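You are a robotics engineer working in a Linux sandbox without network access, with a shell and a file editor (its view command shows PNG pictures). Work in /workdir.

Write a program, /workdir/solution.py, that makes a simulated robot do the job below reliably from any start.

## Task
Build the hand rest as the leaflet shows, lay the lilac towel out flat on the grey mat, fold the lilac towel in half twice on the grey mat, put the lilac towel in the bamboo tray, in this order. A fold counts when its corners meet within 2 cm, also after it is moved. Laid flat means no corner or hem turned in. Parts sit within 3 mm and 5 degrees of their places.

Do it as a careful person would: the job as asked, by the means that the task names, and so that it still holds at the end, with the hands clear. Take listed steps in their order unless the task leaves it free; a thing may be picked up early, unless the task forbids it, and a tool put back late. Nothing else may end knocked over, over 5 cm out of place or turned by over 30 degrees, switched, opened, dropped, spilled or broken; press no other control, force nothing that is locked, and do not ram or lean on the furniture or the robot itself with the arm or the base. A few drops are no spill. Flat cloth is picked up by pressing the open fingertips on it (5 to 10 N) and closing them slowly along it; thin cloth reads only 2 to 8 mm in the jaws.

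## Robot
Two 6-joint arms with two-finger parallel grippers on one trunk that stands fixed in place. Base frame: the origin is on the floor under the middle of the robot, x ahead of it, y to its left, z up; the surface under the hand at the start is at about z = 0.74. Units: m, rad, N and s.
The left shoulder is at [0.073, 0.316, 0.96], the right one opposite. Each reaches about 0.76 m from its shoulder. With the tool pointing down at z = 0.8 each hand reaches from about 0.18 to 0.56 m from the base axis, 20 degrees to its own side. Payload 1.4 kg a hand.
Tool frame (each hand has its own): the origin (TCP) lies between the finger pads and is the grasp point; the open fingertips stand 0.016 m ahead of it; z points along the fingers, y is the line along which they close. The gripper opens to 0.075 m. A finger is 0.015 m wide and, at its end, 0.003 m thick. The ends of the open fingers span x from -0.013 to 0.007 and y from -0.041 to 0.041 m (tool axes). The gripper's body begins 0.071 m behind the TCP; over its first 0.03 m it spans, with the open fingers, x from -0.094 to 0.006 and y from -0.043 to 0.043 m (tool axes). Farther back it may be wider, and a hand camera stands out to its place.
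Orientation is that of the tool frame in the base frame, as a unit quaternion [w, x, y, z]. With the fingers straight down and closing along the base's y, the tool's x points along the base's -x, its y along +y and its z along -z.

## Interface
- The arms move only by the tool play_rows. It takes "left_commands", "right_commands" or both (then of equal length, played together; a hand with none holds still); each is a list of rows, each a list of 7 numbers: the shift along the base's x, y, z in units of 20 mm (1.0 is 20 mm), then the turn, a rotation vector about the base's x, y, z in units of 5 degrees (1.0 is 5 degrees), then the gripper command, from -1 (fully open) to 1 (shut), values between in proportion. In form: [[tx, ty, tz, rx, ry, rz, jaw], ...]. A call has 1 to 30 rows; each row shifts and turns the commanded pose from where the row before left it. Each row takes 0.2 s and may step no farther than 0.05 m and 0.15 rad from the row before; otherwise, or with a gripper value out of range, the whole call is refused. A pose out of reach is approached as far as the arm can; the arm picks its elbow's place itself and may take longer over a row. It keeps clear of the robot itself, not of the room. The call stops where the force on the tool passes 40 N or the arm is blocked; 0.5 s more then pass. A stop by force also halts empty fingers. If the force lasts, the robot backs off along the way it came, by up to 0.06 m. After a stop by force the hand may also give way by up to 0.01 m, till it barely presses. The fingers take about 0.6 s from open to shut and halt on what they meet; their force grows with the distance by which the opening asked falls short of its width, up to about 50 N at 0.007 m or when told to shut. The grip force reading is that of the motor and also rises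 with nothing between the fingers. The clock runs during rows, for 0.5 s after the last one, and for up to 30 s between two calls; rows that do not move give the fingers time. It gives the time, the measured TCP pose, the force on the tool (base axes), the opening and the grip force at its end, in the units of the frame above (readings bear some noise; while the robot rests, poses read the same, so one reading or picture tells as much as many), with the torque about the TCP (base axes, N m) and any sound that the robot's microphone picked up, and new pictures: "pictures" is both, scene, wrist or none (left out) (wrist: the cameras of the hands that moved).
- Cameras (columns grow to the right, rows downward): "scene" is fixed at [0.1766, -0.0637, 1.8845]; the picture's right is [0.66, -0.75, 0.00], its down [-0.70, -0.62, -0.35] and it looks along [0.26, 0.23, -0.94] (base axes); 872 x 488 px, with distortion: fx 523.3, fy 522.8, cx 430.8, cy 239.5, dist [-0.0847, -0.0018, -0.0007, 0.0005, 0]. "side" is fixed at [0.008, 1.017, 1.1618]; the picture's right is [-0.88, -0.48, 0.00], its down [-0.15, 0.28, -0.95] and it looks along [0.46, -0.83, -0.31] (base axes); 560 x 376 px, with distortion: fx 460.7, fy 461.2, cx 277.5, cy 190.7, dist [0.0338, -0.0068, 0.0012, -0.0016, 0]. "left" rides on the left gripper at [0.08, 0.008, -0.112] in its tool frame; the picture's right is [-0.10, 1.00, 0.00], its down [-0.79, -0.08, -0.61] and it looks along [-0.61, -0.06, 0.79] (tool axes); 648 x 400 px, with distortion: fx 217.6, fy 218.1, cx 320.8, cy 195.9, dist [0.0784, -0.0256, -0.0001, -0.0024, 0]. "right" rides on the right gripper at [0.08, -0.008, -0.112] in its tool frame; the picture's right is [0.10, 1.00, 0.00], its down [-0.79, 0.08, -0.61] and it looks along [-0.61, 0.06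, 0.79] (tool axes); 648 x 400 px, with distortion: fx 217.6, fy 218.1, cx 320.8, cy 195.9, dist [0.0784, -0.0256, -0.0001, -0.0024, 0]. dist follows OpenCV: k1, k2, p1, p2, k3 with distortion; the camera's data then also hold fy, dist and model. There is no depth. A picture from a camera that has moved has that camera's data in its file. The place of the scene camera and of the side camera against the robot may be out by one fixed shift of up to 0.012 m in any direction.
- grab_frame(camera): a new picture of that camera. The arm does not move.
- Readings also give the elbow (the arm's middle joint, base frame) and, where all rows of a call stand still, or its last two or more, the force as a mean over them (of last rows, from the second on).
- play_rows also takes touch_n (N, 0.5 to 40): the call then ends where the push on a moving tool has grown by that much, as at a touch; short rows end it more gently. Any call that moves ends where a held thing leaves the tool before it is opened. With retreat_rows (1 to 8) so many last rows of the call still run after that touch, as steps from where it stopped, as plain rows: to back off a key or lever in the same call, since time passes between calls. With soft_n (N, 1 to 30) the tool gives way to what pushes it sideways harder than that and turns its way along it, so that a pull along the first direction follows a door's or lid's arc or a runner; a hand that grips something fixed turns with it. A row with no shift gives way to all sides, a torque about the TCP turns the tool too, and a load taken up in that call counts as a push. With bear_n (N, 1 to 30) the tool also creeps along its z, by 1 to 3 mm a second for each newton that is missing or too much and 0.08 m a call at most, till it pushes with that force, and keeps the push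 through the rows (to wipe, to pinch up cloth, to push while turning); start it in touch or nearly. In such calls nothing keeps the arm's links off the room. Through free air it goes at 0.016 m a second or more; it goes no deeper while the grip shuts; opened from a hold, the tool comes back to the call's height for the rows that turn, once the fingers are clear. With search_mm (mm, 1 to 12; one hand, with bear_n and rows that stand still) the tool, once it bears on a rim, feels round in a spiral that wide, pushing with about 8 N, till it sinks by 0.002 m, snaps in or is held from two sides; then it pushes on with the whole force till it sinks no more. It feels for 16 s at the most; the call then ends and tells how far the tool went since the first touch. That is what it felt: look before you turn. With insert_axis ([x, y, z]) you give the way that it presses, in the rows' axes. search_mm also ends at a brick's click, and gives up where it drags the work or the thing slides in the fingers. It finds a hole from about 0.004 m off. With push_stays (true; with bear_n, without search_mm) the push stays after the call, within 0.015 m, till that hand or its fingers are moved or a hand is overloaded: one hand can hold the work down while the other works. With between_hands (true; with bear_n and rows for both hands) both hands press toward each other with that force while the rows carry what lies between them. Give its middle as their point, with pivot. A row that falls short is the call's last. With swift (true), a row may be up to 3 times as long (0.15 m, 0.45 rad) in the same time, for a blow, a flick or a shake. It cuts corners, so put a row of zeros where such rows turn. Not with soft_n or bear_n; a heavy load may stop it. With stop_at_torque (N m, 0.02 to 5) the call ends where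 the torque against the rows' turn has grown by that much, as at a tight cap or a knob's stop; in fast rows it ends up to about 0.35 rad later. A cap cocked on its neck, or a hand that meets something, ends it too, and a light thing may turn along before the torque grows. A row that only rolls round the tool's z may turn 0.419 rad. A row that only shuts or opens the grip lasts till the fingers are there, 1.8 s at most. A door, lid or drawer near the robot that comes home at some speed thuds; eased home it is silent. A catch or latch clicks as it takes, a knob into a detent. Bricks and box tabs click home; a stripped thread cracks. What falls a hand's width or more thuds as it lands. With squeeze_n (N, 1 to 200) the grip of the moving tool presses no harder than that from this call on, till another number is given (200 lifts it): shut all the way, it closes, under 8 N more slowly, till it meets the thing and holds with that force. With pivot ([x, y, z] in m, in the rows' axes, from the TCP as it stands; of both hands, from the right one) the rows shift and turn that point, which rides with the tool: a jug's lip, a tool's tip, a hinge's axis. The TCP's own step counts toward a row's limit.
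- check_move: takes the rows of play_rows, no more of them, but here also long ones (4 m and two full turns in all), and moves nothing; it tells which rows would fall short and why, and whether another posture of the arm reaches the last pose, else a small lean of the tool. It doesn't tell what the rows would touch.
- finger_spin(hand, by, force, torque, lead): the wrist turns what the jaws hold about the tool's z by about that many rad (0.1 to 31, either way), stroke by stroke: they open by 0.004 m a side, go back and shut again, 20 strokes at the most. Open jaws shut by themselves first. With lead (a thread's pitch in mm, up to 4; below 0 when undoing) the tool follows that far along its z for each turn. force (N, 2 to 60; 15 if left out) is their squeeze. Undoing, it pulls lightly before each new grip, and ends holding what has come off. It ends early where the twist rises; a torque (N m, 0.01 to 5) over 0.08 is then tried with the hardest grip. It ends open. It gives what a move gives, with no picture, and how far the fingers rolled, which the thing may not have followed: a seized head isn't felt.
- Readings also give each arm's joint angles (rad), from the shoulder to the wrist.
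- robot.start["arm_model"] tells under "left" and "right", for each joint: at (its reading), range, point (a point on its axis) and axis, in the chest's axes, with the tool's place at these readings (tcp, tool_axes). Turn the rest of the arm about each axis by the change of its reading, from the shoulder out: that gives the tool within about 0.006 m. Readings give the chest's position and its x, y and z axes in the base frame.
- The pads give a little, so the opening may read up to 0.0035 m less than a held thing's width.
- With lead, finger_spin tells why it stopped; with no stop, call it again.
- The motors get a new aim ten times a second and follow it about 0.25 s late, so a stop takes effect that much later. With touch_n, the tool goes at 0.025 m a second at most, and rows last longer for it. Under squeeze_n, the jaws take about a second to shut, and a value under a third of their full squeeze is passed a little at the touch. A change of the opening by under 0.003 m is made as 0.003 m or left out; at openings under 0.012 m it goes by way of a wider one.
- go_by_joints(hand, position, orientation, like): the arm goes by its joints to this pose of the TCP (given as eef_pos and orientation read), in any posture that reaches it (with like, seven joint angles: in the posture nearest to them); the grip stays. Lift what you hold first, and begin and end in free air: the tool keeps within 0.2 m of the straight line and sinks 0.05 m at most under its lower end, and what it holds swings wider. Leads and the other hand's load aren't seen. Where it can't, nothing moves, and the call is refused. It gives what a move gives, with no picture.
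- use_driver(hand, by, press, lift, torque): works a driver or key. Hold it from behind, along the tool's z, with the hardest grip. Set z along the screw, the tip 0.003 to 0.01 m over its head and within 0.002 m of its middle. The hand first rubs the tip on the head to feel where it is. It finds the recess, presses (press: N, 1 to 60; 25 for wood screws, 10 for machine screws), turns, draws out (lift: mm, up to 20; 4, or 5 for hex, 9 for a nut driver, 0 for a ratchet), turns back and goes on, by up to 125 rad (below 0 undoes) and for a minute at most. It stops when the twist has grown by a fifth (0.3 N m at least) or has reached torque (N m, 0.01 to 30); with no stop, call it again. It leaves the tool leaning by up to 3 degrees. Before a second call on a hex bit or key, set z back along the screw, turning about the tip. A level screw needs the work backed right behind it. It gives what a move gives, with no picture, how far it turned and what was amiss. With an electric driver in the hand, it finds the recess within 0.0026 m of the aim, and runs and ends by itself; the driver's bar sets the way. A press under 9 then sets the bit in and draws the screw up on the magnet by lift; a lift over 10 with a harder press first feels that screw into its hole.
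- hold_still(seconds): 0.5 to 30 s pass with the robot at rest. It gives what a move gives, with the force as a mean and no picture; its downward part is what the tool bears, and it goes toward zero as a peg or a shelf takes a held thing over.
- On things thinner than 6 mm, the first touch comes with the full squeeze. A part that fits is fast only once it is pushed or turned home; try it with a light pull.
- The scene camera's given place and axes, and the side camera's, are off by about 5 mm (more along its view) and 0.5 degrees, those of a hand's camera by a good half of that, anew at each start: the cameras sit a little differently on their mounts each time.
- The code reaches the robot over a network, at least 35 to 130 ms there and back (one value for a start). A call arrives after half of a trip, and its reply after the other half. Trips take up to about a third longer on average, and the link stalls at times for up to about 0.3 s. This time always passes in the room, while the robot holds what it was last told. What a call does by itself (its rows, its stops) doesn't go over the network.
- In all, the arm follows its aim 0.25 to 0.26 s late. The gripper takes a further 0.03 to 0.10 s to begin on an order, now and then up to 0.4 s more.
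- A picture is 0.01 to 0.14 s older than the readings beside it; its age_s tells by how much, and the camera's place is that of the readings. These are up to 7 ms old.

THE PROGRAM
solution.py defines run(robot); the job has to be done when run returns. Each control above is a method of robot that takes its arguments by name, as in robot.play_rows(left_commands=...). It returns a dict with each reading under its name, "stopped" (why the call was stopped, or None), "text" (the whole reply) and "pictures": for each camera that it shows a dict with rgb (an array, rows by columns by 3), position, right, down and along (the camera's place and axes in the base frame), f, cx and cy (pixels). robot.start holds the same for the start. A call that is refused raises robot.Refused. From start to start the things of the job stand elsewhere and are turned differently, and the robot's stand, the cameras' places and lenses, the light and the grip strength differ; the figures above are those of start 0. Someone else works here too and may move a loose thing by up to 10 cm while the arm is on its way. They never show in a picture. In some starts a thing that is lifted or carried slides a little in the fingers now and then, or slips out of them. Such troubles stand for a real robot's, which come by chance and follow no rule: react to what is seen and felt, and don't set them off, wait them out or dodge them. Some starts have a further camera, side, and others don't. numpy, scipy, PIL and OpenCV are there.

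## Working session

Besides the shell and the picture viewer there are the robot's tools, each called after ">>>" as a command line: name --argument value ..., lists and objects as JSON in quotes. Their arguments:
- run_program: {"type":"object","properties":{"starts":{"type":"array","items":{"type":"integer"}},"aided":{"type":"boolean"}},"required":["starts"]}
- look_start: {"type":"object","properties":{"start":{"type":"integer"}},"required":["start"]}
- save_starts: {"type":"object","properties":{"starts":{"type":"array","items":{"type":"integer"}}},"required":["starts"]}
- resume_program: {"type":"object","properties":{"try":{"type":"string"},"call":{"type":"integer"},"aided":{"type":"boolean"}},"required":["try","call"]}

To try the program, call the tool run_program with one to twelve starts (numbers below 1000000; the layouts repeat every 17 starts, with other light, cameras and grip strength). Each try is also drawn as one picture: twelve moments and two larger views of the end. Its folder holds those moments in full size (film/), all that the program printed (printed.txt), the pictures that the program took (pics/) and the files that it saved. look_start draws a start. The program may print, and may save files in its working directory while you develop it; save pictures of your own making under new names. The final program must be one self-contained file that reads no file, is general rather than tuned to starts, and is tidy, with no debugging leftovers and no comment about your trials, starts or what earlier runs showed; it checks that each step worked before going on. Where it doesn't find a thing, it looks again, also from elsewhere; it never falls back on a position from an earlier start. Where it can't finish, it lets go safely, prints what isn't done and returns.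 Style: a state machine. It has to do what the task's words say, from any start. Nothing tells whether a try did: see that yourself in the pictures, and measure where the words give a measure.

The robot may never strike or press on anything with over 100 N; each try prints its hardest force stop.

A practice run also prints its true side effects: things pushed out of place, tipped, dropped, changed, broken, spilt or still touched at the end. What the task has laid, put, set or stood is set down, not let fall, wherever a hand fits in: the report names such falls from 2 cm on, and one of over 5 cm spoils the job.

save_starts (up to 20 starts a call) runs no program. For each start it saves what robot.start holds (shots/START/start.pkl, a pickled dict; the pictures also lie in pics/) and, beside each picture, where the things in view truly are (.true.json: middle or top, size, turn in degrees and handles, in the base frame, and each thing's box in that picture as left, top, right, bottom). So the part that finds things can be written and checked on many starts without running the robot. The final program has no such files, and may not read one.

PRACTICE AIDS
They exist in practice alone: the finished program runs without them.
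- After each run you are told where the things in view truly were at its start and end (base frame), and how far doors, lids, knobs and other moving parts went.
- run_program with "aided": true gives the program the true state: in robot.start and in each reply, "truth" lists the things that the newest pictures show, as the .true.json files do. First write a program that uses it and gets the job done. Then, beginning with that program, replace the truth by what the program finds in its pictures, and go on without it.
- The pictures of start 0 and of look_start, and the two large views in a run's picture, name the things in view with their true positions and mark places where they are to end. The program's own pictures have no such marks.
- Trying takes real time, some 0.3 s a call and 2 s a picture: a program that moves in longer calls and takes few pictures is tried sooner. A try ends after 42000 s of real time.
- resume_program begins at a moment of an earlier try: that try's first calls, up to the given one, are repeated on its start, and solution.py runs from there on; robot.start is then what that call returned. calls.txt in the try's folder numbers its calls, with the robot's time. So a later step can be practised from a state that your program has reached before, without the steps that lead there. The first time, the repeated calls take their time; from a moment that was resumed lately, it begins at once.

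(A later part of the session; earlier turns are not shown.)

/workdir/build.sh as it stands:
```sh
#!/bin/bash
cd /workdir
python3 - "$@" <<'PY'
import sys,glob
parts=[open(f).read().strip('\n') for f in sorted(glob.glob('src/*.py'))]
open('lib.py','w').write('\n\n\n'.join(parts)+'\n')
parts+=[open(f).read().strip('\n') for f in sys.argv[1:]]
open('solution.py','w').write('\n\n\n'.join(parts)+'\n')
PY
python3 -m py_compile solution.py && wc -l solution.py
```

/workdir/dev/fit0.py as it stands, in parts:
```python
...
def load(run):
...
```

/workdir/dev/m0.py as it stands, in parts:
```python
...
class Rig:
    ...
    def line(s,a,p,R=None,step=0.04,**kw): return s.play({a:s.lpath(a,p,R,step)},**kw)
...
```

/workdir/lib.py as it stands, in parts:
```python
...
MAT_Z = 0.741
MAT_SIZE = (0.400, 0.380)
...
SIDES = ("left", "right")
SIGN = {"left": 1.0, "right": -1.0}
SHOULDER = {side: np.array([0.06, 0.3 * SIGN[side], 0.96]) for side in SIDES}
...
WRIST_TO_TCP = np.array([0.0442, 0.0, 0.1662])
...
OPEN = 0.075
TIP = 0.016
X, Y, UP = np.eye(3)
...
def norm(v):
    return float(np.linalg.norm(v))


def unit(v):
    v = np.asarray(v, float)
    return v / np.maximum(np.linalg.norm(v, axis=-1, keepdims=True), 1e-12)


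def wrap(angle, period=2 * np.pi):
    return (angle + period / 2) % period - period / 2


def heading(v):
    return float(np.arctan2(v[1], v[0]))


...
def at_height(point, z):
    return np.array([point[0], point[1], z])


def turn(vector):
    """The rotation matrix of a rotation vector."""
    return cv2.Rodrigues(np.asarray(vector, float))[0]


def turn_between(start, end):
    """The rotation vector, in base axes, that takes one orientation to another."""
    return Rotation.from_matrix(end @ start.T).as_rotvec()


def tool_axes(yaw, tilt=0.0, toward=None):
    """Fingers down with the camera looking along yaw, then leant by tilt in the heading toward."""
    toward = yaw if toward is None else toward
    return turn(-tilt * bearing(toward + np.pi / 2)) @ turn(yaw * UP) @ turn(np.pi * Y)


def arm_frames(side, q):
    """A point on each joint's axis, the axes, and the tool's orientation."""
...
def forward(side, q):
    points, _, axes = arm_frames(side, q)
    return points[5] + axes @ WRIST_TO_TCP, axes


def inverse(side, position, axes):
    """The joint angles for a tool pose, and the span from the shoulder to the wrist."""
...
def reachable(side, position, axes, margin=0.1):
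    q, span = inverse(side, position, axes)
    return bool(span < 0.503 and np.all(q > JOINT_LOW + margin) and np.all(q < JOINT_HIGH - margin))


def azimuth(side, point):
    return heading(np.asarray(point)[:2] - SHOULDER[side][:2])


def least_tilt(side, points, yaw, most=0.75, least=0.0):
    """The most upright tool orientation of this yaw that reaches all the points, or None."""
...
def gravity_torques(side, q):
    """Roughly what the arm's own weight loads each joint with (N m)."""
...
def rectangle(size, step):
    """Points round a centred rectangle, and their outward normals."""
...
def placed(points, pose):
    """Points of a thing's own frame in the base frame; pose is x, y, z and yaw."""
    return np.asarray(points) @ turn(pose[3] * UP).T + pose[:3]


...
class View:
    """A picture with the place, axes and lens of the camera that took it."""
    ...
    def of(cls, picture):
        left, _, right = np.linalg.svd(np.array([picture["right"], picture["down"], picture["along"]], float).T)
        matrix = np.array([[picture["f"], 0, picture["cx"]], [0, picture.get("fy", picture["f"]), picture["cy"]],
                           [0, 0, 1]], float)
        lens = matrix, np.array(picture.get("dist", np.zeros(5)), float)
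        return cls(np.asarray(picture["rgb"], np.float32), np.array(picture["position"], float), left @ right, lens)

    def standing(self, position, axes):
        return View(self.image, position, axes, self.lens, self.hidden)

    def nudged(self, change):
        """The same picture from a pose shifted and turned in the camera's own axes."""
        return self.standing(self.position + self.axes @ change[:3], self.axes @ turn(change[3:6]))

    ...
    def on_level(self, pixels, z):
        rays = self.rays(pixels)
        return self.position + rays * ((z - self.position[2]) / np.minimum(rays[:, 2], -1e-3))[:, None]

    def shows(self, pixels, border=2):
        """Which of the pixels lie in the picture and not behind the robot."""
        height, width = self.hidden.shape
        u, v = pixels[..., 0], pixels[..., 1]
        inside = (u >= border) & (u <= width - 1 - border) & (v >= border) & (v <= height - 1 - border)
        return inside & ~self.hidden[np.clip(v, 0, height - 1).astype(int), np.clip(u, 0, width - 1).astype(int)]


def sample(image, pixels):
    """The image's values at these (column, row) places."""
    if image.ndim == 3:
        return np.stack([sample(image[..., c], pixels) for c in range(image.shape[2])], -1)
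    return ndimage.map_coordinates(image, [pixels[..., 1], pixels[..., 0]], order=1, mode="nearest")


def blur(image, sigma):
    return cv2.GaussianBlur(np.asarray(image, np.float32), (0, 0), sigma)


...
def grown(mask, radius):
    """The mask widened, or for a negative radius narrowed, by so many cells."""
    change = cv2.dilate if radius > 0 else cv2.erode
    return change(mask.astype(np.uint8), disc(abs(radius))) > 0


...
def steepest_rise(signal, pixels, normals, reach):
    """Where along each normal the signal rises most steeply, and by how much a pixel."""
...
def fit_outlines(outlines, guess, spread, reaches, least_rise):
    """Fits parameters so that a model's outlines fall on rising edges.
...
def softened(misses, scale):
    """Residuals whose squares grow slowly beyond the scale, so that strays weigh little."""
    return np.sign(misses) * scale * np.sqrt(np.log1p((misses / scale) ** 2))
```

```bash
cd /workdir; cat > src/30_rig.py <<'EOF'
# ---------------------------------------------------------------------------------------------
# The arms
# ---------------------------------------------------------------------------------------------

# Edges of the open left gripper as its camera sees them (tool frame, mm), clockwise in the picture.
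GRIPPER_EDGES = 1e-3 * np.array([
    [-35.0, -61.9, -62.1, 6.4, -62.4, -61.8], [6.4, -60.1, -51.0, 6.2, -45.5, -15.3],
    [6.0, -44.3, -10.6, 5.9, -40.8, 9.2], [-10.5, -37.6, 9.4, -58.4, -37.5, -60.5],
    [-1.8, -17.8, -70.3, -1.8, -0.5, -70.3], [6.1, 7.3, -64.0, 6.1, 24.1, -63.9],
    [-42.8, 37.6, -37.8, -10.7, 37.5, 13.2], [5.8, 40.7, 7.7, 5.7, 44.2, -11.2],
    [5.8, 45.7, -15.8, 5.6, 58.8, -46.7], [6.3, 61.9, -68.9, -24.8, 62.4, -68.6]]).reshape(-1, 2, 3)
# Corners of a finger from its pad outward, and of the gripper's body (tool frame).
FINGER = 1e-3 * np.array([[6, 0, 16], [-10, 0, 16], [6, 3, 16], [-10, 3, 16], [6, 24, -51], [6, 25, -69],
                          [6, 0, -69], [-70, 0, -69], [-70, 25, -69]])
GRIPPER_BODY = 1e-3 * np.array(list(itertools.product((7, -94), (-45, 45), (-63, -105, -160))))

# How far an arm may be from its readings: joint zeros, base shift, base tilt, two link lengths, sag.
ARM_SPREAD = np.r_[np.radians([0.8, 1.5, 1.5, 2.5, 1.5, 2.5]), 0.015, 0.015, 0.004, np.radians([0.8, 1.0]),
                   0.0025, 0.0025, np.radians([0.02, 0.04, 0.15, 0.2])]
SAG = np.radians([0.0, 0.03, 0.04, 0.5, 0.7, 0.0])
MOUNT_SPREAD = np.array([0.003, 0.003, 0.006, 0.005, 0.005, 0.005])


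def read_pose(reply, side):
    w, x, y, z = reply[side + "_orientation"]
    return np.array(reply[side + "_eef_pos"], float), Rotation.from_quat([x, y, z, w]).as_matrix()


class Posture:
    """A tool pose as the motors read it; tells where things on the hand truly are."""

    def __init__(self, side, position, axes):
        self.side = side
        self.q = inverse(side, position, axes)[0]
        self.load = gravity_torques(side, self.q)
        self.read = forward(side, self.q)

    def truly(self, errors, position, axes):
        q = self.q + errors[:6] + self.load * (SAG + np.r_[0.0, errors[13:17], 0.0])
        points, _, tool = arm_frames(self.side, q)
        tcp = points[5] + tool @ WRIST_TO_TCP + errors[11:13] @ unit(np.diff(points[1:4], axis=0))
        tilt = turn([errors[9], errors[10], 0.0])
        tcp = SHOULDER[self.side] + errors[6:9] + tilt @ (tcp - SHOULDER[self.side])
        change = tilt @ tool @ self.read[1].T
        return tcp + change @ (position - self.read[0]), change @ axes


class Hand:
    """One arm: its calibration and its latest readings, as true poses."""

    def __init__(self, rig, side):
        self.rig, self.side = rig, side
        self.errors = np.zeros(len(ARM_SPREAD))
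        self.mount = np.zeros(6)
        self.opening = OPEN

    def true_pose(self, position, axes):
        return Posture(self.side, position, axes).truly(self.errors, position, axes)

    def read_for(self, position, axes):
        """The reading at which the tool truly has this pose."""
        guess = position, axes
        for _ in range(3):
            there = self.true_pose(*guess)
            guess = guess[0] + position - there[0], axes @ there[1].T @ guess[1]
        return guess

    @property
    def pose(self):
        return self.true_pose(*read_pose(self.rig.reply, self.side))

    @property
    def position(self):
        return self.pose[0]

    @property
    def axes(self):
        return self.pose[1]

    @property
    def width(self):
        return float(self.rig.reply[self.side + "_width"])

    @property
    def force(self):
        reply = self.rig.reply
        return np.array(reply.get(self.side + "_mean force", reply[self.side + "_force"]), float)

    def corrected(self, view, reply):
        """A picture of this hand's camera with its true pose, and with the gripper blanked out."""
        position, axes = read_pose(reply, self.side)
        view = view.nudged(self.mount)
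        hidden = np.zeros(view.hidden.shape, np.uint8)
        finger = FINGER + reply[self.side + "_width"] / 2 * Y
        for part in (finger, finger * [1, -1, 1], GRIPPER_BODY):
            pixels = np.clip(view.pixels(position + part @ axes.T), -2000, 2000)
            cv2.fillConvexPoly(hidden, cv2.convexHull(pixels.round().astype(np.int32)), 1)
        view = view.standing(*Posture(self.side, position, axes).truly(self.errors, view.position, view.axes))
        view.hidden = grown(hidden, 3)
        return view

    def look(self):
        return self.corrected(self.rig.grab(self.side), self.rig.reply)

    def move(self, position, axes=None, **options):
        """Goes there in a straight line."""
        return self.rig.follow({self.side: [(position, self.axes if axes is None else axes)]}, **options)

    def shift(self, step, **options):
        return self.move(self.position + step, **options)

    def swing(self, position, axes):
        """The way there that turns each joint evenly."""
        start, end = inverse(self.side, *self.pose)[0], inverse(self.side, position, axes)[0]
        count = 1 + int(np.abs(end - start).max() / 0.25)
        return [forward(self.side, start + (end - start) * k / count) for k in range(1, count)] + [(position, axes)]

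    def grip(self, opening, rows=1, **options):
        """Takes the jaws to this opening over so many rows."""
        steps = np.linspace(max(self.opening, self.width) if opening < self.opening else self.width, opening, rows + 1)
        self.opening = opening
        return self.rig.play({self.side: [[0.0] * 6 + [jaw_command(w)] for w in steps[1:]]}, **options)


def jaw_command(opening):
    return float(np.clip(1 - 2 * opening / OPEN, -1, 1))


class Rig:
    """The robot, moved and seen through its calibration."""

    def __init__(self, robot):
        self.robot, self.reply = robot, robot.start
        self.hands = {side: Hand(self, side) for side in SIDES}
        self.left, self.right = self.hands["left"], self.hands["right"]
        self.scene_change = np.zeros(6)

    def grab(self, camera):
        return View.of(self.robot.grab_frame(camera=camera)["pictures"][camera])

    def scene(self):
        return self.grab("scene").nudged(self.scene_change)

    def play(self, rows, **options):
        """Plays rows for one hand or both; gives the reason if that stopped early."""
        count = len(next(iter(rows.values())))
        size = int(np.ceil(count / np.ceil(count / 30)))
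        for first in range(0, count, size):
            part = {side + "_commands": some[first:first + size] for side, some in rows.items()}
            self.reply = self.robot.play_rows(**part, **options)
            if self.reply["stopped"]:
                return self.reply["stopped"]
        return None

    def follow(self, routes, speed=0.22, rest=0, **options):
        """Moves the hands together through their lists of poses, then rests for some rows."""
        legs = max(len(route) for route in routes.values())
        now = {side: read_pose(self.reply, side) for side in routes}
        rows = {side: [] for side in routes}
        for leg in range(legs):
            steps = {}
            for side, route in routes.items():
                goal = self.hands[side].read_for(*route[min(leg, len(route) - 1)])
                steps[side] = goal[0] - now[side][0], turn_between(now[side][1], goal[1])
                now[side] = goal
            count = 1 + int(max(max(norm(shift) / (0.2 * speed), norm(spin) / 0.14) for shift, spin in steps.values()))
            for side, (shift, spin) in steps.items():
                row = np.r_[shift / 0.02 / count, spin / np.radians(5) / count, jaw_command(self.hands[side].opening)]
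                rows[side] += [row.tolist()] * count
        for side in routes:
            rows[side] += [[0.0] * 6 + [jaw_command(self.hands[side].opening)]] * rest
        return self.play(rows, **options)

    def park(self, *hands):
        """Swings the hands up and out to their sides, clear of the table and of the scene camera's view."""
        routes = {}
        for hand in hands or self.hands.values():
            sign = SIGN[hand.side]
            routes[hand.side] = hand.swing(np.array([0.13, 0.58 * sign, 0.98]), tool_axes(1.3 * sign))
        self.follow(routes)
EOF
cat > src/40_calib.py <<'EOF'
# ---------------------------------------------------------------------------------------------
# Calibration on the mat
# ---------------------------------------------------------------------------------------------

# Where a hand looks at the mat from: offset from its middle (for the left hand), yaw and tilt.
MAT_VIEWS = [(-0.08, 0.10, 0.24, 0.0, -0.3), (-0.08, -0.05, 0.12, -0.9, 0.0), (-0.12, 0.0, 0.20, -1.4, -0.2),
             (0.05, 0.12, 0.12, 0.0, 0.1), (0.05, 0.0, 0.14, 0.3, 0.45), (-0.05, 0.05, 0.12, 1.0, 0.0),
             (0.0, 0.15, 0.20, 1.4, -0.1), (-0.05, 0.15, 0.11, -0.4, -0.3)]
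SCENE_SPREAD = np.array([0.008, 0.008, 0.015, 0.009, 0.009, 0.009])


class Chart:
    """A level patch of the base frame as a grid of cells; columns run along x, rows along y."""

    def __init__(self, low, high, cell):
        self.low, self.cell = np.array(low[:2], float), cell
        columns, rows = np.ceil((np.array(high[:2]) - self.low) / cell).astype(int)
        self.shape = rows, columns
        self.points = self.low + cell * np.stack(np.meshgrid(np.arange(columns), np.arange(rows)), -1)

    @classmethod
    def around(cls, middle, half, cell):
        return cls(np.asarray(middle)[:2] - half, np.asarray(middle)[:2] + half, cell)

    def cells(self, points):
        return (np.asarray(points)[..., :2] - self.low) / self.cell

    def place(self, cells):
        return self.low + self.cell * np.asarray(cells, float)

    def drawn(self, view, z, image=None):
        """The picture laid onto this patch at height z, and which cells it shows."""
        pixels = view.pixels(np.dstack([self.points, np.full(self.shape, z)])).astype(np.float32)
        image = view.image if image is None else image.astype(np.float32)
        drawn = cv2.remap(image, pixels[..., 0], pixels[..., 1], cv2.INTER_LINEAR, borderMode=cv2.BORDER_REPLICATE)
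        return drawn, view.shows(pixels)

    def best_rectangle(self, signal, size, band, yaws):
        """Where the signal is highest just inside such a rectangle against just outside: score, place, yaw."""
        reach = int(np.hypot(*size) / 2 / self.cell + band / self.cell) + 2
        grid = self.cell * np.stack(np.meshgrid(*[np.arange(-reach, reach + 1)] * 2), -1)
        best = -np.inf, None, None
        for yaw in yaws:
            beyond = (np.abs(grid @ turn(yaw * UP)[:2, :2]) - np.array(size[:2]) / 2).max(-1)
            inner, outer = (beyond < 0) & (beyond > -band), (beyond > 0) & (beyond < band)
            kernel = (inner / inner.sum() - outer / outer.sum()).astype(np.float32)
            score = cv2.filter2D(signal.astype(np.float32), -1, kernel, borderType=cv2.BORDER_REPLICATE)
            cell = np.unravel_index(np.argmax(score), score.shape)
            best = max(best, (float(score[cell]), self.points[cell], float(yaw)), key=lambda found: found[0])
        return best


def warmth(image):
    return (image[..., 0] - image[..., 2]) / (image[..., 0] + image[..., 2] + 10)


def mat_signal(view):
    """Rises from the grey mat to the wooden table."""
    image = blur(view.image, 1.0)
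    return (image[..., 0] - image[..., 2]) / np.median(image[~view.hidden])


def flat_outline(size, pose, step):
    """Points, outward normals and tangents of a level rectangle."""
    points, outward = rectangle(size, step)
    outward = outward @ turn(pose[3] * UP).T
    return placed(points, pose), outward, np.cross(UP, outward)


def find_mat(view):
    """The mat's pose in a scene picture and the camera's correction that goes with it, or None."""
    chart = Chart((0.05, -0.6), (0.95, 0.6), 0.005)
    image, _ = chart.drawn(view, MAT_Z, blur(view.image, 1.0))
    cool = -np.clip(warmth(image), -0.15, 0.3)
    _, middle, yaw = chart.best_rectangle(cool, MAT_SIZE, 0.02, np.radians(np.arange(-44, 46, 2)))
    signal = mat_signal(view)
    pose, _ = fit_outlines(lambda x: [(view, signal, *flat_outline(MAT_SIZE, x, 0.005))],
                           [*middle, MAT_Z, yaw], [0.02, 0.02, 1e-6, 0.05], (6, 4), 0.03)
    outline = flat_outline(MAT_SIZE, pose, 0.005)
    change, share = fit_outlines(lambda x: [(view.nudged(x), signal, *outline)], np.zeros(6), SCENE_SPREAD,
                                 (4, 2), 0.03)
    return (pose, change) if share > 0.55 else None


def fit_mount(side, shots):
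    """How the hand's camera sits off its mount, from the gripper's outline in its pictures."""
    poses = [(read_pose(reply, side), view) for view, reply in shots]
    position = np.mean([axes.T @ (view.position - tcp) for (tcp, axes), view in poses], 0)
    axes = Rotation.from_matrix([axes.T @ view.axes for (_, axes), view in poses]).mean().as_matrix()
    view = shots[0][0].standing(position, axes)
    signal = blur(np.log(10 + np.percentile([shot.image.mean(2) for shot, _ in shots], 75, axis=0)), 0.7)
    mirror = np.array([1.0, SIGN[side], 1.0])
    points = np.linspace(GRIPPER_EDGES[:, 0], GRIPPER_EDGES[:, 1], 12, axis=1).reshape(-1, 3) * mirror
    along = np.repeat(unit(GRIPPER_EDGES[:, 1] - GRIPPER_EDGES[:, 0]), 12, 0) * mirror
    outward = SIGN[side] * unit(np.cross(along, points - position))
    return fit_outlines(lambda x: [(view.nudged(x), signal, points, outward, along)], np.zeros(6), MOUNT_SPREAD,
                        (24, 16, 8, 4, 2), 0.03)


def fit_arm(hand, shots, mat):
    """The arm's errors that make the mat's edges fit in all the pictures of its camera."""
    outline = flat_outline(MAT_SIZE, mat, 0.02)
    parts = []
    for raw, reply in shots:
        view = raw.nudged(hand.mount)
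        view.hidden = hand.corrected(raw, reply).hidden
        parts.append((view, mat_signal(view), Posture(hand.side, *read_pose(reply, hand.side))))

    def outlines(errors):
        return [(view.standing(*posture.truly(errors, view.position, view.axes)), signal, *outline)
                for view, signal, posture in parts]

    return fit_outlines(outlines, np.zeros(len(ARM_SPREAD)), ARM_SPREAD, (36, 24, 12, 6, 3, 2), 0.04)
EOF
./build.sh; cat > dev/t_cal.py <<'EOF'
import sys; sys.path[:0]=['/workdir','/workdir/dev']
from lib import *
import pickle,glob,time
np.set_printoptions(precision=1,suppress=True,linewidth=200)
class R: pass
for f in sorted(glob.glob('runs/004_start*/data.pkl')):
    D=pickle.load(open(f,'rb')); T={t['name']:t for t in D[0][3]}
    t0=time.time()
    r=find_mat(View.of(D[0][2])); tm=np.r_[T['grey mat']['top'],0]
    print(f[9:16],'mat err',(r[0]-tm)*1000,r[1]*1000,round(time.time()-t0,1))
    for a in SIDES:
        t0=time.time()
        shots=[(View.of(d[2]),d[1]) for d in D if d[0]==a]
        h=Hand(None,a); h.mount,s1=fit_mount(a,shots); h.errors,s2=fit_arm(h,shots,tm)
        # jackknife: spread of tcp estimate at working poses
        W=[tm[:3]+[dx,SIGN[a]*dy,0.016] for dx,dy in((-0.14,0.14),(0.1,0.14),(-0.14,-0.1),(0,0))]
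        W=[(p,least_tilt(a,p,azimuth(a,p))) for p in W]
        out=[]
        for sub in (shots[0::2],shots[1::2]):
            e,_=fit_arm(h,sub,tm); out.append([Posture(a,*w).truly(e,*w)[0] for w in W])
        print('   ',a[0],round(s1,2),round(s2,2),np.degrees(h.errors[:6]),h.errors[6:9]*1000,np.degrees(h.errors[9:11]),'halves differ',np.abs(np.array(out[0])-out[1]).max(0)*1000,round(time.time()-t0,1))
EOF
time python3 dev/t_cal.py
```

```text
584 solution.py
start0/ mat err [-2.9 -0.6 -0.   4.4] [ 6.1 -1.  -7.1  0.2 -5.1  1.4] 0.3
    l 0.97 0.93 [-0.2 -0.1 -1.  -3.  -0.8  3.2] [-17.4  -1.2  -0.7] [ 0.1 -0.4] halves differ [1.9 1.8 0.4] 2.3
    r 0.95 0.8 [-0.9  0.2 -0.1 -2.4 -2.6 -1.2] [-9.6 -3.4 -0.3] [-0.1 -1. ] halves differ [13.5  3.  10. ] 2.8
start1/ mat err [-7.1  4.8  0.   4.6] [-0.8 -2.4 11.5 -4.3  1.2 -0.5] 0.3
    l 0.95 0.58 [ 0.6  1.4 -1.   3.9  1.2 -1.6] [16.1  6.5 10.3] [-0.9  0.6] halves differ [14.6  6.9  8.3] 2.8
    r 0.96 0.77 [ 0.2 -0.5  0.4 -0.4  1.1  2.9] [ 2.1 -0.9 -0.9] [-0.2 -0.1] halves differ [2.1 2.5 1.1] 2.1
start10 mat err [15.2 14.6 -0.  -0.8] [-3.8  3.9  0.2  2.5  2.4 -0.2] 0.3
    l 0.96 0.88 [ 0.1 -1.1  1.6  0.3  0.5 -2.4] [ 5.7  3.6 -2.3] [ 0.5 -1. ] halves differ [21.6 13.4  4.5] 2.8
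    r 0.95 0.56 [-0.6  0.5  0.6  0.7 -1.5  1.2] [26.  -3.5  0.9] [-0.3 -0.9] halves differ [19.2  5.5 15. ] 2.9
start11 mat err [-7.1 -4.  -0.   4.7] [ 7.7  7.5 -9.5  7.4 -6.5  2.6] 0.4
    l 0.96 0.96 [ 0.1  0.  -2.   1.3  0.5  2.3] [ 1.5  0.4 -3.8] [ 0.2 -0.2] halves differ [14.5  6.8 15.2] 2.7
    r 0.57 0.75 [ 0.3  0.4  2.5  1.9 -1.1 -1.6] [20.4 -1.1  6.7] [ 0.2 -1. ] halves differ [3.4 2.8 3.3] 2.5
start15 mat err [16.2  6.1  0.   6.3] [ 1.7 -2.7 13.4 -4.8 -0.6  0.5] 0.3
    l 0.97 0.85 [-0.1 -0.5  0.3 -0.7 -0.5  4.3] [-4.6 -2.8 -1.9] [-0.1 -0.3] halves differ [6.1 2.4 5.5] 2.1
    r 0.95 0.77 [ 0.1 -0.5  1.   3.1 -0.5 -0.6] [17.3 -1.7 -0.4] [-0.1 -0.2] halves differ [3.5 4.3 4.5] 2.1
start16 mat err [-9.1 20.8 -0.   1.1] [-4.3  4.6  0.4  3.   2.8 -0.8] 0.3
    l 0.95 0.81 [ 0.1  1.7 -0.2  4.9 -1.4 -0.4] [21.5 -1.6  3.5] [-0.8 -1.2] halves differ [4.7 2.4 2.6] 2.5
    r 0.95 0.91 [-0.4 -0.   0.8 -1.1 -0.9  3.8] [ 3.6 -1.3  5.7] [-0.6 -0.7] halves differ [1.7 4.4 1. ] 2.5
start2/ mat err [ 6.  -1.1  0.  -2.3] [ -0.6 -14.   15.4 -14.7   2.8   1.4] 0.4
    l 0.97 0.89 [ 0.4 -0.3  0.   2.1  2.1 -2.2] [ 7.6  8.3 -3.8] [ 0.5 -0.5] halves differ [15.   6.3 12.1] 2.7
    r 0.95 0.89 [ 0.2  1.  -1.5  3.1  1.5  1.1] [ 6.  -0.2 -5.8] [ 0.6 -1.2] halves differ [1.9 2.2 0.7] 2.4
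start3/ mat err [ 1.  11.4  0.  -0.2] [ 1.4 -2.1  4.1 -2.  -1.1  0.2] 0.3
    l 0.96 0.93 [-0.1  0.1 -1.4 -0.3  0.1 -2.7] [-8.9  5.1 -6.8] [ 0.1 -0.8] halves differ [6.3 2.4 5.4] 2.3
    r 0.94 0.88 [0.1 0.1 0.4 1.2 1.3 1. ] [9.3 1.5 4.7] [-0.6 -0.3] halves differ [5.4 3.3 4.3] 2.1
start5/ mat err [-9.4 -5.7  0.  -1.5] [ 8.3  4.2  7.7  3.  -5.5  1.3] 0.3
    l 0.95 0.78 [ 0.1 -0.6  0.3  0.3  0.   2.5] [ 1.8 -1.1 -4.5] [ 0.2 -0.8] halves differ [2.1 1.3 0.7] 2.2
    r 0.96 0.85 [-0.5  0.1  0.1  1.5 -2.5 -2.1] [ 5.  -4.7 -2.9] [-0.2 -1. ] halves differ [1.2 2.6 2.5] 2.1
start6/ mat err [ 9.8 -2.3 -0.  -5.1] [ 0.1  0.1 -8.5  0.5 -0.4 -1.3] 0.3
    l 0.96 0.87 [-0.2 -0.2  0.3  1.8 -1.3  1.9] [11.4 -2.3 -0.7] [-0.2 -0.5] halves differ [22.   3.   5.3] 2.9
    r 0.94 0.88 [-0.   0.3 -1.7  0.8 -0.1  0.9] [-1.8 -2.6 -5. ] [-0.2 -0.4] halves differ [1.3 1.4 1.9] 2.0
start8/ mat err [-7.4 18.7 -0.   0.6] [-3.1  2.9 -1.4  2.6  2.5 -0.6] 0.2
    l 0.97 0.87 [-0.7 -0.8 -0.8  1.1 -2.5 -1.3] [ 2.1 -0.5 -7.6] [ 0.  -0.3] halves differ [1.9 2.4 0.7] 2.1
    r 0.95 0.85 [-0.1 -0.5 -0.1 -0.2 -0.7 -1.5] [ 4.2 -1.8 -0.7] [ 0.  -0.2] halves differ [1.3 1.9 2.1] 2.3
start9/ mat err [ -4.3 -16.1  -0.    7.2] [ 0.7  0.6 -1.8  0.3 -0.5  0.2] 0.3
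    l 0.96 0.48 [ 0.6 -0.6  1.8 -2.5  0.8  0.8] [ 9.6  4.3 -8. ] [-1.1 -0.8] halves differ [26.2  9.4  5.2] 3.0
    r 0.95 0.85 [-0.3 -0.1 -0.6  1.4 -1.5  1.5] [ 4.8 -4.2 -0.9] [-0.5 -0.5] halves differ [13.   4.1 14.6] 2.8
real	1m3.198s
user	1m2.615s
sys	0m0.261s
```

```bash
cd /workdir; python3 - <<'EOF'
s=open('src/40_calib.py').read()
s=s[:s.index('    return fit_outlines(lambda x: [(view.nudged(x), signal, points, outward, along)]')]
s+='''    fits = [fit_outlines(lambda x: [(view.nudged(x), signal, points, outward, along)], [0, 0, depth, 0, 0, 0],
                         MOUNT_SPREAD, (20, 12, 8, 4, 2), 0.03) for depth in (0.0, -0.007, 0.007)]
    first = max(fits, key=lambda fit: fit[1])[0]
    return fit_outlines(lambda x: [(view.nudged(x), signal, points, outward, along)], first * [1, 1, 1, 0, 0, 0],
                        MOUNT_SPREAD, (4, 2), 0.03)


def mat_border(view, mat):
    """Pixels on edges that have the mat's grey on one side and the table's wood on the other."""
    inside = view.pixels(placed(np.dstack(np.meshgrid(*[np.linspace(-0.14, 0.14, 15)] * 2, 0.0)).reshape(-1, 3), mat))
    inside = inside[view.shows(inside)]
    if len(inside) < 10:
        return np.zeros((0, 2))
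    image = blur(view.image, 1.0)
    image /= np.median(sample(image, inside), 0) + 1
    signal = image[..., 0] - image[..., 2]
    slope = np.dstack([cv2.Sobel(signal, -1, 1, 0), cv2.Sobel(signal, -1, 0, 1)]) / 8
    pixels = np.argwhere(np.linalg.norm(slope, axis=2) > 0.05)[:, ::-1]
    normals = unit(slope[pixels[:, 1], pixels[:, 0]])
    edges, rise = steepest_rise(signal, pixels, normals, 1)
    grey, wood = sample(image, edges - 4 * normals), sample(image, edges + 4 * normals)
    keep = (rise > 0) & (np.linalg.norm(edges - pixels, axis=1) < 0.5) & view.shows(edges, 5)
    keep &= (np.abs(np.log(grey.mean(1) + 1e-3)) < 0.4) & (np.ptp(grey, axis=1) < 0.15 * grey.mean(1))
    keep &= (wood[:, 0] > 1.4 * wood[:, 2]) & (2 * wood[:, 1] > 0.97 * (wood[:, 0] + wood[:, 2]))
    keep &= wood.mean(1) > 1.05 * grey.mean(1)
    local = (view.on_level(edges, MAT_Z) - mat[:3]) @ turn(mat[3] * UP)
    keep &= np.abs((np.abs(local[:, :2]) - np.array(MAT_SIZE) / 2).max(1)) < 0.08
    return edges[keep]


def fit_arm(hand, shots, mat):
    """The arm's errors that put the mat's border where it belongs in all of its pictures, and the share that fits."""
    corners = placed(np.array([[1, 1, 0], [-1, 1, 0], [-1, -1, 0], [1, -1, 0]]) * [*MAT_SIZE, 0] / 2, mat)
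    parts = []
    for raw, reply in shots:
        border = mat_border(hand.corrected(raw, reply), mat)
        if len(border) > 30:
            view = raw.nudged(hand.mount)
            rays = view.rays(border[np.linspace(0, len(border) - 1, 150).astype(int)]) @ view.axes
            parts.append((Posture(hand.side, *read_pose(reply, hand.side)), view, rays))
    if len(parts) < 4:
        return hand.errors, 0.0

    def misses(x):
        out = []
        for posture, view, rays in parts:
            position, axes = posture.truly(x * ARM_SPREAD, view.position, view.axes)
            planes = unit(np.cross(corners - position, np.roll(corners, -1, 0) - position))
            out.append((rays @ axes.T @ planes.T).max(1) * view.lens[0][0, 0])
        return np.concatenate(out)

    x = hand.errors / ARM_SPREAD
    for scale in (12, 4, 1.5, 0.7):
        x = least_squares(lambda x: np.r_[softened(misses(x), scale), 1.5 * x], x, max_nfev=12).x
    return x * ARM_SPREAD, float(np.mean(np.abs(misses(x)) < 1.5))
'''
open('src/40_calib.py','w').write(s)
EOF
./build.sh; sed -i 's/e,_=fit_arm(h,sub,tm)/h2=Hand(None,a); h2.mount=h.mount; e,_=fit_arm(h2,sub,tm)/; s/(shots\[0::2\],shots\[1::2\])/(shots[:-2],shots[2:])/' dev/t_cal.py; time python3 dev/t_cal.py | grep -v "mat err"
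```

```text
621 solution.py
    l 0.97 1.0 [-0.2 -0.5 -0.7 -3.2 -0.9  3.2] [-15.5  -1.6   0.5] [ 0.2 -0. ] halves differ [3.6 1.8 1.7] 1.7
    r 0.95 1.0 [-0.8  0.1 -0.1 -2.4 -2.7 -1.2] [-8.7 -2.9 -0.1] [-0.2 -1. ] halves differ [3.8 4.5 2.1] 2.1
    l 0.95 0.83 [ 0.7  1.1 -1.4  5.   1.1 -1.7] [16.1  1.9  6.8] [-0.6  0.4] halves differ [5.3 3.6 2.3] 2.8
    r 0.96 0.96 [ 0.1 -1.   0.7 -0.3  1.1  2.7] [ 1.7 -0.  -3. ] [-0.3  0. ] halves differ [2.  1.  0.6] 2.1
    l 0.96 0.99 [ 0.1 -1.1  1.3  0.5  0.4 -2.3] [ 8.   2.2 -1. ] [ 0.5 -0.8] halves differ [1.7 1.2 1.6] 2.1
    r 0.95 1.0 [-0.4 -0.1  0.2  1.3 -1.4  1.3] [10.6 -2.8  2.2] [-0.6 -0.5] halves differ [2.2 0.8 3.2] 2.0
    l 0.96 1.0 [ 0.1  0.1 -1.8  1.2  0.5  2.2] [ 2.2  0.3 -3.1] [ 0.2 -0.2] halves differ [1.4 1.  1.4] 2.0
    r 0.95 0.96 [ 0.   0.5  1.3  3.  -1.  -2. ] [19.6 -2.5  0.4] [ 0.8 -1.2] halves differ [2.6 3.5 4.5] 2.7
    l 0.97 0.98 [-0.  -0.8  1.  -1.1 -0.6  4.4] [-3.6 -2.8 -0.2] [-0.2 -0.1] halves differ [2.7 1.  1. ] 2.4
    r 0.95 0.97 [-0.  -0.4  0.7  3.2 -0.5 -0.7] [17.  -1.6  0.8] [-0.2 -0. ] halves differ [0.9 0.7 1. ] 2.0
    l 0.95 0.92 [ 0.2  2.5 -0.8  4.9 -1.3 -0.2] [20.4  0.1  6.6] [-1.  -1.3] halves differ [3.6 2.1 2.3] 2.3
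    r 0.95 0.97 [-0.2 -0.1  0.7 -0.7 -0.9  3.9] [ 3.7 -2.1  2.2] [-0.6 -1. ] halves differ [1.4 1.6 1.1] 2.1
    l 0.97 0.98 [ 0.4 -0.9  0.7  2.1  2.1 -2.2] [11.7  6.2 -3.9] [0.6 0. ] halves differ [3.3 2.3 1.2] 2.2
    r 0.95 0.96 [ 0.4  0.7 -0.7  2.4  1.4  1.2] [ 6.8 -2.  -4.2] [ 0.6 -1.1] halves differ [3.2 0.7 0.8] 2.3
    l 0.96 0.98 [-0.1 -0.1 -0.6 -1.   0.1 -2.7] [-8.8  5.1 -4.4] [ 0.  -0.7] halves differ [2.9 1.8 1.1] 2.0
    r 0.94 0.93 [ 0.2 -0.1  0.4  1.4  1.3  1. ] [9.8 1.6 2.5] [-0.6 -0.4] halves differ [2.7 1.2 1.4] 1.9
    l 0.95 0.98 [ 0.  -0.8  0.3  0.4 -0.1  2.4] [ 4.2 -1.8 -2.7] [ 0.3 -0.5] halves differ [1.5 0.8 1.1] 2.2
    r 0.96 0.99 [-0.5  0.1 -0.2  1.8 -2.5 -2. ] [ 6.3 -4.7 -3.2] [-0.2 -1. ] halves differ [3.6 1.6 0.5] 2.1
    l 0.96 0.97 [-0.2 -0.3  0.9  1.3 -1.3  2. ] [11.7 -2.4  1.4] [-0.2 -0.5] halves differ [1.2 1.4 1.4] 2.0
    r 0.94 0.97 [ 0.   0.4 -1.8  0.8 -0.1  0.9] [-1.8 -2.6 -4.6] [-0.2 -0.4] halves differ [2.1 1.4 0.6] 1.9
    l 0.97 0.98 [-0.7 -1.  -0.1  0.8 -2.5 -1.3] [ 3.4 -1.  -5.5] [ 0.1 -0.1] halves differ [2.  0.5 0.9] 2.1
    r 0.95 0.97 [-0.1 -0.4  0.1 -0.3 -0.7 -1.6] [ 3.2 -1.3  0.3] [ 0.  -0.4] halves differ [0.5 1.1 1.9] 2.2
    l 0.96 0.98 [ 0.3 -0.4 -0.  -0.2  0.6  1. ] [-2.8  1.3 -3.2] [ 0.  -0.7] halves differ [2.6 2.  0.9] 2.2
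    r 0.95 1.0 [-0.3 -0.3 -0.7  1.6 -1.4  1.5] [ 6.7 -3.2  0.1] [-0.6 -0.3] halves differ [3.  2.  1.4] 2.1
real	0m55.606s
user	1m32.052s
sys	0m0.314s
```

```bash
cd /workdir
cat > dev/h.py <<'EOF'
import os, pickle, time
np.set_printoptions(precision=3, suppress=True, linewidth=200)
START=int(os.getcwd().split('start')[-1].split('_')[0]) if 'start' in os.getcwd() else -1
class Spy:
    """counts calls, keeps truth"""
    def __init__(s,robot): s.r=robot; s.start=robot.start; s.Refused=robot.Refused; s.n=0; s.truth={}; s.note(robot.start); s.t=0
    def note(s,rep):
        for t in rep.get('truth') or []:
            if t['name']!='gold post': s.truth[t['name']]=t
        ps=[t for t in rep.get('truth') or [] if t['name']=='gold post']
        s.truth['posts']=ps
        s.t=rep.get('time',getattr(s,'t',0))
    def __getattr__(s,k):
        def f(**kw):
            rep=getattr(s.r,k)(**kw); s.n+=1; s.note(rep); return rep
        return f
class Dev:
    def __init__(s,robot,park=True):
        s.spy=Spy(robot); s.rig=rig=Rig(s.spy); s.t0=time.time(); s.k=0
        for h in rig.hands.values():
            if h.width<0.07: h.opening=0.0 if h.width<0.02 else h.width
        f=f'/workdir/my/cal_{START}.pkl'
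        if os.path.exists(f):
            s.mat,rig.scene_change,c,s.tmat=pickle.load(open(f,'rb'))
            for a in SIDES: rig.hands[a].errors,rig.hands[a].mount=c[a]
            if park: rig.park()
            return
        s.tmat=np.r_[s.spy.truth['grey mat']['top'],0]
        rig.park(); s.mat,rig.scene_change=find_mat(rig.scene())
        for h in rig.hands.values():
            sg=SIGN[h.side]; shots=[]
            for dx,dy,dz,yaw,tilt in MAT_VIEWS:
                p=s.mat[:3]+[dx,sg*dy,dz]; R=least_tilt(h.side,p,azimuth(h.side,p)+sg*yaw,least=tilt)
                if R is None: continue
                rig.follow({h.side:h.swing(p,R)}); shots.append((rig.grab(h.side),rig.reply))
            rig.park(h); h.mount,s1=fit_mount(h.side,shots); h.errors,s2=fit_arm(h,shots,s.mat); print('cal',s1,s2)
        pickle.dump((s.mat,rig.scene_change,{a:(rig.hands[a].errors,rig.hands[a].mount) for a in SIDES},s.tmat),open(f,'wb'))
    def mine(s,p): return placed(np.array(p)-s.tmat[:3],s.mat)
    def corners(s): return s.mine(s.spy.truth['lilac towel']['own_corners'])
    def say(s,tag,*hands):
        t=s.spy.truth.get('lilac towel',{})
        print(f'[{s.spy.n} t={s.spy.t} real={time.time()-s.t0:.0f}]',tag,s.rig.reply['stopped'] or '',*[f"{h.side[0]} p={h.position*1000//1} w={h.width*1000:.1f} f={h.force.round(1)}" for h in hands])
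    def towel(s,tag=''):
        t=s.spy.truth['lilac towel']; c=s.corners()
        print('   towel',tag,'open',t['lies_open'],'top',t['top_z'],(c*1000).round().astype(int).tolist(),'sides',(np.linalg.norm(c-np.roll(c,-1,0),axis=1)*1000).round())
    def snap(s,tag,*cams):
        for c in cams:
            v=s.rig.hands[c].look() if c in SIDES else s.rig.scene() if c=='scene' else s.rig.grab(c)
            s.k+=1; cv2.imwrite(f's{s.k:02d}_{tag}_{c}.png',v.image[:,:,::-1].astype(np.uint8))
            pickle.dump((v.image.astype(np.uint8),v.position,v.axes,v.lens,np.packbits(v.hidden),s.spy.truth.get('lilac towel'),s.mat,s.tmat),open(f's{s.k:02d}_{tag}_{c}.pkl','wb'))
        return v
EOF
cat > dev/sheet.py <<'EOF'
import sys,glob,cv2,numpy as np,os
# usage: sheet.py cols width files...
cols=int(sys.argv[1]); W=int(sys.argv[2]); fs=sys.argv[3:]; H=W*400//648
ims=[]
for f in fs:
    im=cv2.imread(f); k=min(W/im.shape[1],H/im.shape[0]); im=cv2.resize(im,None,fx=k,fy=k,interpolation=cv2.INTER_AREA)
    g=np.log(0.45)/np.log(im.mean()/255); im=(255*(im/255)**min(g,1)).astype(np.uint8)
    o=np.zeros((H,W,3),np.uint8); o[:im.shape[0],:im.shape[1]]=im[:H,:W]
    cv2.putText(o,f.split('/')[-2].split('_')[-1][5:]+' '+os.path.basename(f)[:-4],(3,14),0,0.5,(0,255,0),1); ims.append(o)
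while len(ims)%cols: ims.append(np.zeros((H,W,3),np.uint8))
cv2.imwrite('/workdir/my/a.png',np.vstack([np.hstack(ims[i:i+cols]) for i in range(0,len(ims),cols)]))
EOF
cat > dev/e1.py <<'EOF'
def pinch(d,h,p,yaw,w=0.05,press=7):
    R=None
    for tilt in np.arange(0,0.75,0.025):
        R=tool_axes(yaw,tilt)
        if reachable(h.side,at_height(p,0.757),R) and reachable(h.side,at_height(p,0.82),R): break
    print('tilt',tilt)
    tip=lambda z: at_height(p,z)-R[:,2]*TIP
    h.opening=w
    d.rig.follow({h.side:h.swing(tip(0.84),R)})
    h.move(tip(0.77),R); d.say('above',h); d.snap('above',h.side)
    h.move(tip(0.73),R,touch_n=4); d.say('touch',h)
    h.grip(w,3,bear_n=press); d.say('bear',h); d.snap('bear',h.side)
    h.grip(0.0,10,bear_n=press); d.say('shut',h); d.snap('shut',h.side)
    h.shift([0,0,0.03],speed=0.05); d.say('lift',h); d.snap('lift',h.side)
def run(robot):
    d=Dev(robot); rig=d.rig; h=rig.right
    d.snap('0','scene'); d.towel(); c=d.corners()
    m=d.mine(d.spy.truth['lilac towel']['centre'])
    p=m+[0.0,0,0.12]; rig.follow({'right':h.swing(p,least_tilt('right',p,0,least=-0.3))}); d.snap('view','right')
    inward=unit(at_height(m-c[3],0))
    yaw=wrap(heading(inward),np.pi) if START in (12,4) else wrap(heading(inward)+np.pi/2,np.pi)
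    pinch(d,h,c[3]+inward*0.025,yaw)
    goal=d.mat[:3]+[-0.12,0.14,0.06]
    R=least_tilt('right',goal,0.8)
    h.move(at_height(h.position,0.82),speed=0.1)
    h.move(goal,R,speed=0.12); d.say('dragged',h); d.snap('dragged','right','side'); d.towel()
    h.move(at_height(goal,0.765),speed=0.1); h.grip(0.04,3); h.shift([0,0,0.12]); d.say('released',h); d.snap('rel','right')
    rig.park(h); d.snap('end','scene'); d.towel(); d.say('end')
EOF
./build.sh dev/h.py dev/e1.py
```

```text
704 solution.py
```

>>> run_program --starts '[12,7,4]' --aided true

```text
start 12: the program ran to its end; ended at 98 s after 60 calls; force stops 0; side effects: none; picture: runs/005_start12/film.png
truly, at the start (base frame, m): hand rest foot middle [0.419, 0.344, 0.749], turned 5.0 degrees; wrist cushion middle [0.409, 0.523, 0.76], turned 23.0 degrees; gold post middle [0.406, 0.256, 0.772], turned -168.0 degrees; gold post middle [0.286, 0.349, 0.772], turned -92.0 degrees; gold post middle [0.505, 0.264, 0.772], turned 27.0 degrees; lilac towel middle [0.383, -0.278, 0.759], its own corners [[0.479, -0.212, 0.745], [0.421, -0.321, 0.743], [0.403, -0.403, 0.743], [0.287, -0.179, 0.75]], 36% lying open; grey mat top [0.462, 0.05, 0.741], turned -90.0 degrees; tray top [0.627, -0.28, 0.745], turned -90.0 degrees; bamboo tray middle [0.627, -0.28, 0.752], turned -90.0 degrees
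truly, at the end (base frame, m): hand rest foot middle [0.419, 0.344, 0.749], turned 5.0 degrees; wrist cushion middle [0.409, 0.523, 0.76], turned 23.0 degrees; gold post middle [0.406, 0.256, 0.772], turned -168.0 degrees; gold post middle [0.286, 0.349, 0.772], turned -92.0 degrees; gold post middle [0.505, 0.264, 0.772], turned 27.0 degrees; lilac towel middle [0.334, 0.035, 0.74], its own corners [[0.519, 0.021, 0.744], [0.301, -0.174, 0.745], [0.217, 0.071, 0.643], [0.382, 0.23, 0.748]], 83% lying open; grey mat top [0.462, 0.05, 0.741], turned -90.0 degrees; tray top [0.627, -0.28, 0.745], turned -90.0 degrees
cal 0.9416666666666667 0.9883333333333333
cal 0.9583333333333334 0.9925
   towel  open 0.36 top 0.803 [[474, -208, 745], [417, -317, 743], [400, -399, 743], [282, -176, 750]] sides [123.  84. 252. 195.]
tilt 0.0
[41 t=66.6 real=53] above  r p=[ 300. -193.  787.] w=50.2 f=[ 0.1 -0.1  0.8]
[43 t=68.9 real=56] touch stopped in row 1 (right hand): the force on the tool changed by as much as was asked; the commanded pose now lies on the row's line, as far along as the tool got r p=[ 299. -193.  759.] w=49.8 f=[1.5 0.3 3.8]
[44 t=70.0 real=59] bear  r p=[ 299. -194.  757.] w=50.2 f=[ 0.4 -0.2  6.5]
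[46 t=79.3 real=89] shut  r p=[ 294. -195.  758.] w=4.6 f=[-0.9 -0.8  8. ]
[48 t=80.8 real=96] lift  r p=[ 298. -194.  783.] w=4.2 f=[ 0.2 -0.8 -1.4]
[51 t=86.0 real=116] dragged  r p=[336. 191. 803.] w=3.8 f=[-2.1 -3.6  0.2]
   towel  open 0.81 top 0.807 [[512, 26, 744], [296, -171, 745], [210, 73, 643], [330, 183, 805]] sides [292. 278. 230. 249.]
[56 t=89.8 real=131] released  r p=[334. 194. 880.] w=39.5 f=[-1.6 -2.6 -0.5]
   towel  open 0.83 top 0.765 [[512, 26, 744], [296, -171, 745], [210, 73, 643], [374, 234, 748]] sides [292. 278. 252. 250.]
[60 t=97.3 real=138] end

start 7: the program ran to its end; ended at 99 s after 59 calls; force stops 0; side effects: none; picture: runs/005_start7/film.png
truly, at the start (base frame, m): hand rest foot middle [0.443, 0.247, 0.749], turned -165.0 degrees; wrist cushion middle [0.509, 0.427, 0.76], turned 13.0 degrees; gold post middle [0.282, 0.334, 0.772], turned 173.0 degrees; gold post middle [0.312, 0.422, 0.772], turned 31.0 degrees; gold post middle [0.301, 0.253, 0.772], turned -93.0 degrees; lilac towel middle [0.416, -0.357, 0.761], its own corners [[0.507, -0.294, 0.743], [0.453, -0.402, 0.743], [0.451, -0.466, 0.748], [0.314, -0.263, 0.75]], 32% lying open; grey mat top [0.462, 0.0, 0.741], turned -90.0 degrees; tray top [0.627, -0.33, 0.745], turned -90.0 degrees
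truly, at the end (base frame, m): hand rest foot middle [0.443, 0.247, 0.749], turned -165.0 degrees; wrist cushion middle [0.509, 0.427, 0.76], turned 13.0 degrees; gold post middle [0.282, 0.334, 0.772], turned 173.0 degrees; gold post middle [0.312, 0.422, 0.772], turned 31.0 degrees; gold post middle [0.301, 0.253, 0.772], turned -93.0 degrees; lilac towel middle [0.351, -0.023, 0.745], its own corners [[0.504, -0.049, 0.744], [0.38, -0.226, 0.743], [0.212, -0.038, 0.665], [0.343, 0.145, 0.744]], 81% lying open; grey mat top [0.462, 0.0, 0.741], turned -90.0 degrees; tray top [0.627, -0.33, 0.745], turned -90.0 degrees
cal 0.95 0.995
cal 0.9416666666666667 0.9933333333333333
   towel  open 0.32 top 0.801 [[514, -295, 743], [459, -403, 743], [457, -467, 748], [321, -263, 750]] sides [121.  64. 245. 196.]
tilt 0.0
[41 t=64.9 real=52] above  r p=[ 339. -280.  787.] w=50.0 f=[-0.1  0.5  1.2]
[43 t=67.4 real=55] touch stopped in row 1 (right hand): the force on the tool changed by as much as was asked; the commanded pose now lies on the row's line, as far along as the tool got r p=[ 338. -282.  755.] w=50.0 f=[-0.2  0.9  2.6]
[44 t=68.6 real=58] bear  r p=[ 338. -282.  754.] w=50.0 f=[-0.1  1.8  5.5]
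[46 t=72.0 real=67] shut  r p=[ 342. -286.  754.] w=4.2 f=[0.8 0.1 8.2]
[48 t=73.3 real=72] lift  r p=[ 338. -284.  779.] w=4.2 f=[ 0.7 -0.6 -0.9]
[51 t=78.7 real=87] dragged  r p=[351. 138. 803.] w=4.2 f=[-2.  -3.   0.5]
   towel  open 0.77 top 0.807 [[511, -49, 744], [387, -226, 743], [219, -37, 666], [354, 142, 786]] sides [216. 265. 254. 251.]
[56 t=92.2 real=131] released  r p=[350. 141. 883.] w=40.3 f=[-2.  -1.9 -1.2]
   towel  open 0.81 top 0.773 [[512, -50, 744], [387, -226, 743], [220, -38, 665], [352, 145, 744]] sides [216. 264. 239. 252.]
[59 t=98.6 real=138] end

start 4: the program ran to its end; ended at 89 s after 59 calls; force stops 0; side effects: none; picture: runs/005_start4/film.png
truly, at the start (base frame, m): hand rest foot middle [0.438, 0.254, 0.749], turned 3.0 degrees; wrist cushion middle [0.497, 0.426, 0.76], turned 62.0 degrees; gold post middle [0.285, 0.263, 0.772], turned -144.0 degrees; gold post middle [0.32, 0.411, 0.772], turned -6.0 degrees; gold post middle [0.262, 0.48, 0.772], turned 33.0 degrees; lilac towel middle [0.353, -0.375, 0.76], its own corners [[0.427, -0.286, 0.743], [0.387, -0.411, 0.743], [0.424, -0.462, 0.746], [0.212, -0.331, 0.751]], 34% lying open; grey mat top [0.412, 0.0, 0.741], turned -90.0 degrees; tray top [0.577, -0.33, 0.745], turned -90.0 degrees; leaflet middle [0.74, 0.274, 0.873], turned -83.0 degrees
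truly, at the end (base frame, m): hand rest foot middle [0.438, 0.254, 0.749], turned 3.0 degrees; wrist cushion middle [0.497, 0.426, 0.76], turned 62.0 degrees; gold post middle [0.285, 0.263, 0.772], turned -144.0 degrees; gold post middle [0.32, 0.411, 0.772], turned -6.0 degrees; gold post middle [0.262, 0.48, 0.772], turned 33.0 degrees; lilac towel middle [0.252, -0.05, 0.729], its own corners [[0.437, -0.086, 0.744], [0.195, -0.255, 0.743], [0.173, -0.006, 0.595], [0.279, 0.157, 0.749]], 75% lying open; grey mat top [0.412, 0.0, 0.741], turned -90.0 degrees; tray top [0.577, -0.33, 0.745], turned -90.0 degrees
cal 0.95 0.995
cal 0.9583333333333334 0.9941666666666666
   towel  open 0.34 top 0.794 [[404, -295, 743], [364, -420, 743], [401, -471, 746], [189, -341, 751]] sides [131.  63. 249. 220.]
tilt 0.0
[41 t=61.8 real=51] above  r p=[ 211. -349.  786.] w=50.1 f=[ 0.  -0.7  0.3]
[43 t=63.7 real=54] touch stopped in row 1 (right hand): the force on the tool changed by as much as was asked; the commanded pose now lies on the row's line, as far along as the tool got r p=[ 211. -349.  759.] w=50.1 f=[0.7 0.5 3.1]
[44 t=64.9 real=56] bear  r p=[ 212. -349.  758.] w=50.1 f=[ 0.8 -0.1  5.8]
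[46 t=72.5 real=77] shut  r p=[ 210. -349.  759.] w=4.5 f=[ 0.7 -0.4  8. ]
[48 t=73.9 real=83] lift  r p=[ 211. -349.  786.] w=4.2 f=[-0.1 -0.1 -0.6]
[51 t=79.7 real=106] dragged  r p=[264. 120. 799.] w=2.8 f=[-0.1  1.2 -1. ]
   towel  open 0.73 top 0.8 [[414, -95, 744], [172, -265, 743], [154, -13, 597], [259, 118, 800]] sides [295. 292. 263. 269.]
[56 t=82.7 real=117] released  r p=[266. 125. 797.] w=39.8 f=[-0.5 -1.2  0.8]
   towel  open 0.75 top 0.749 [[414, -95, 744], [172, -265, 743], [150, -16, 595], [255, 148, 749]] sides [295. 290. 248. 290.]
[59 t=88.9 real=123] end
```

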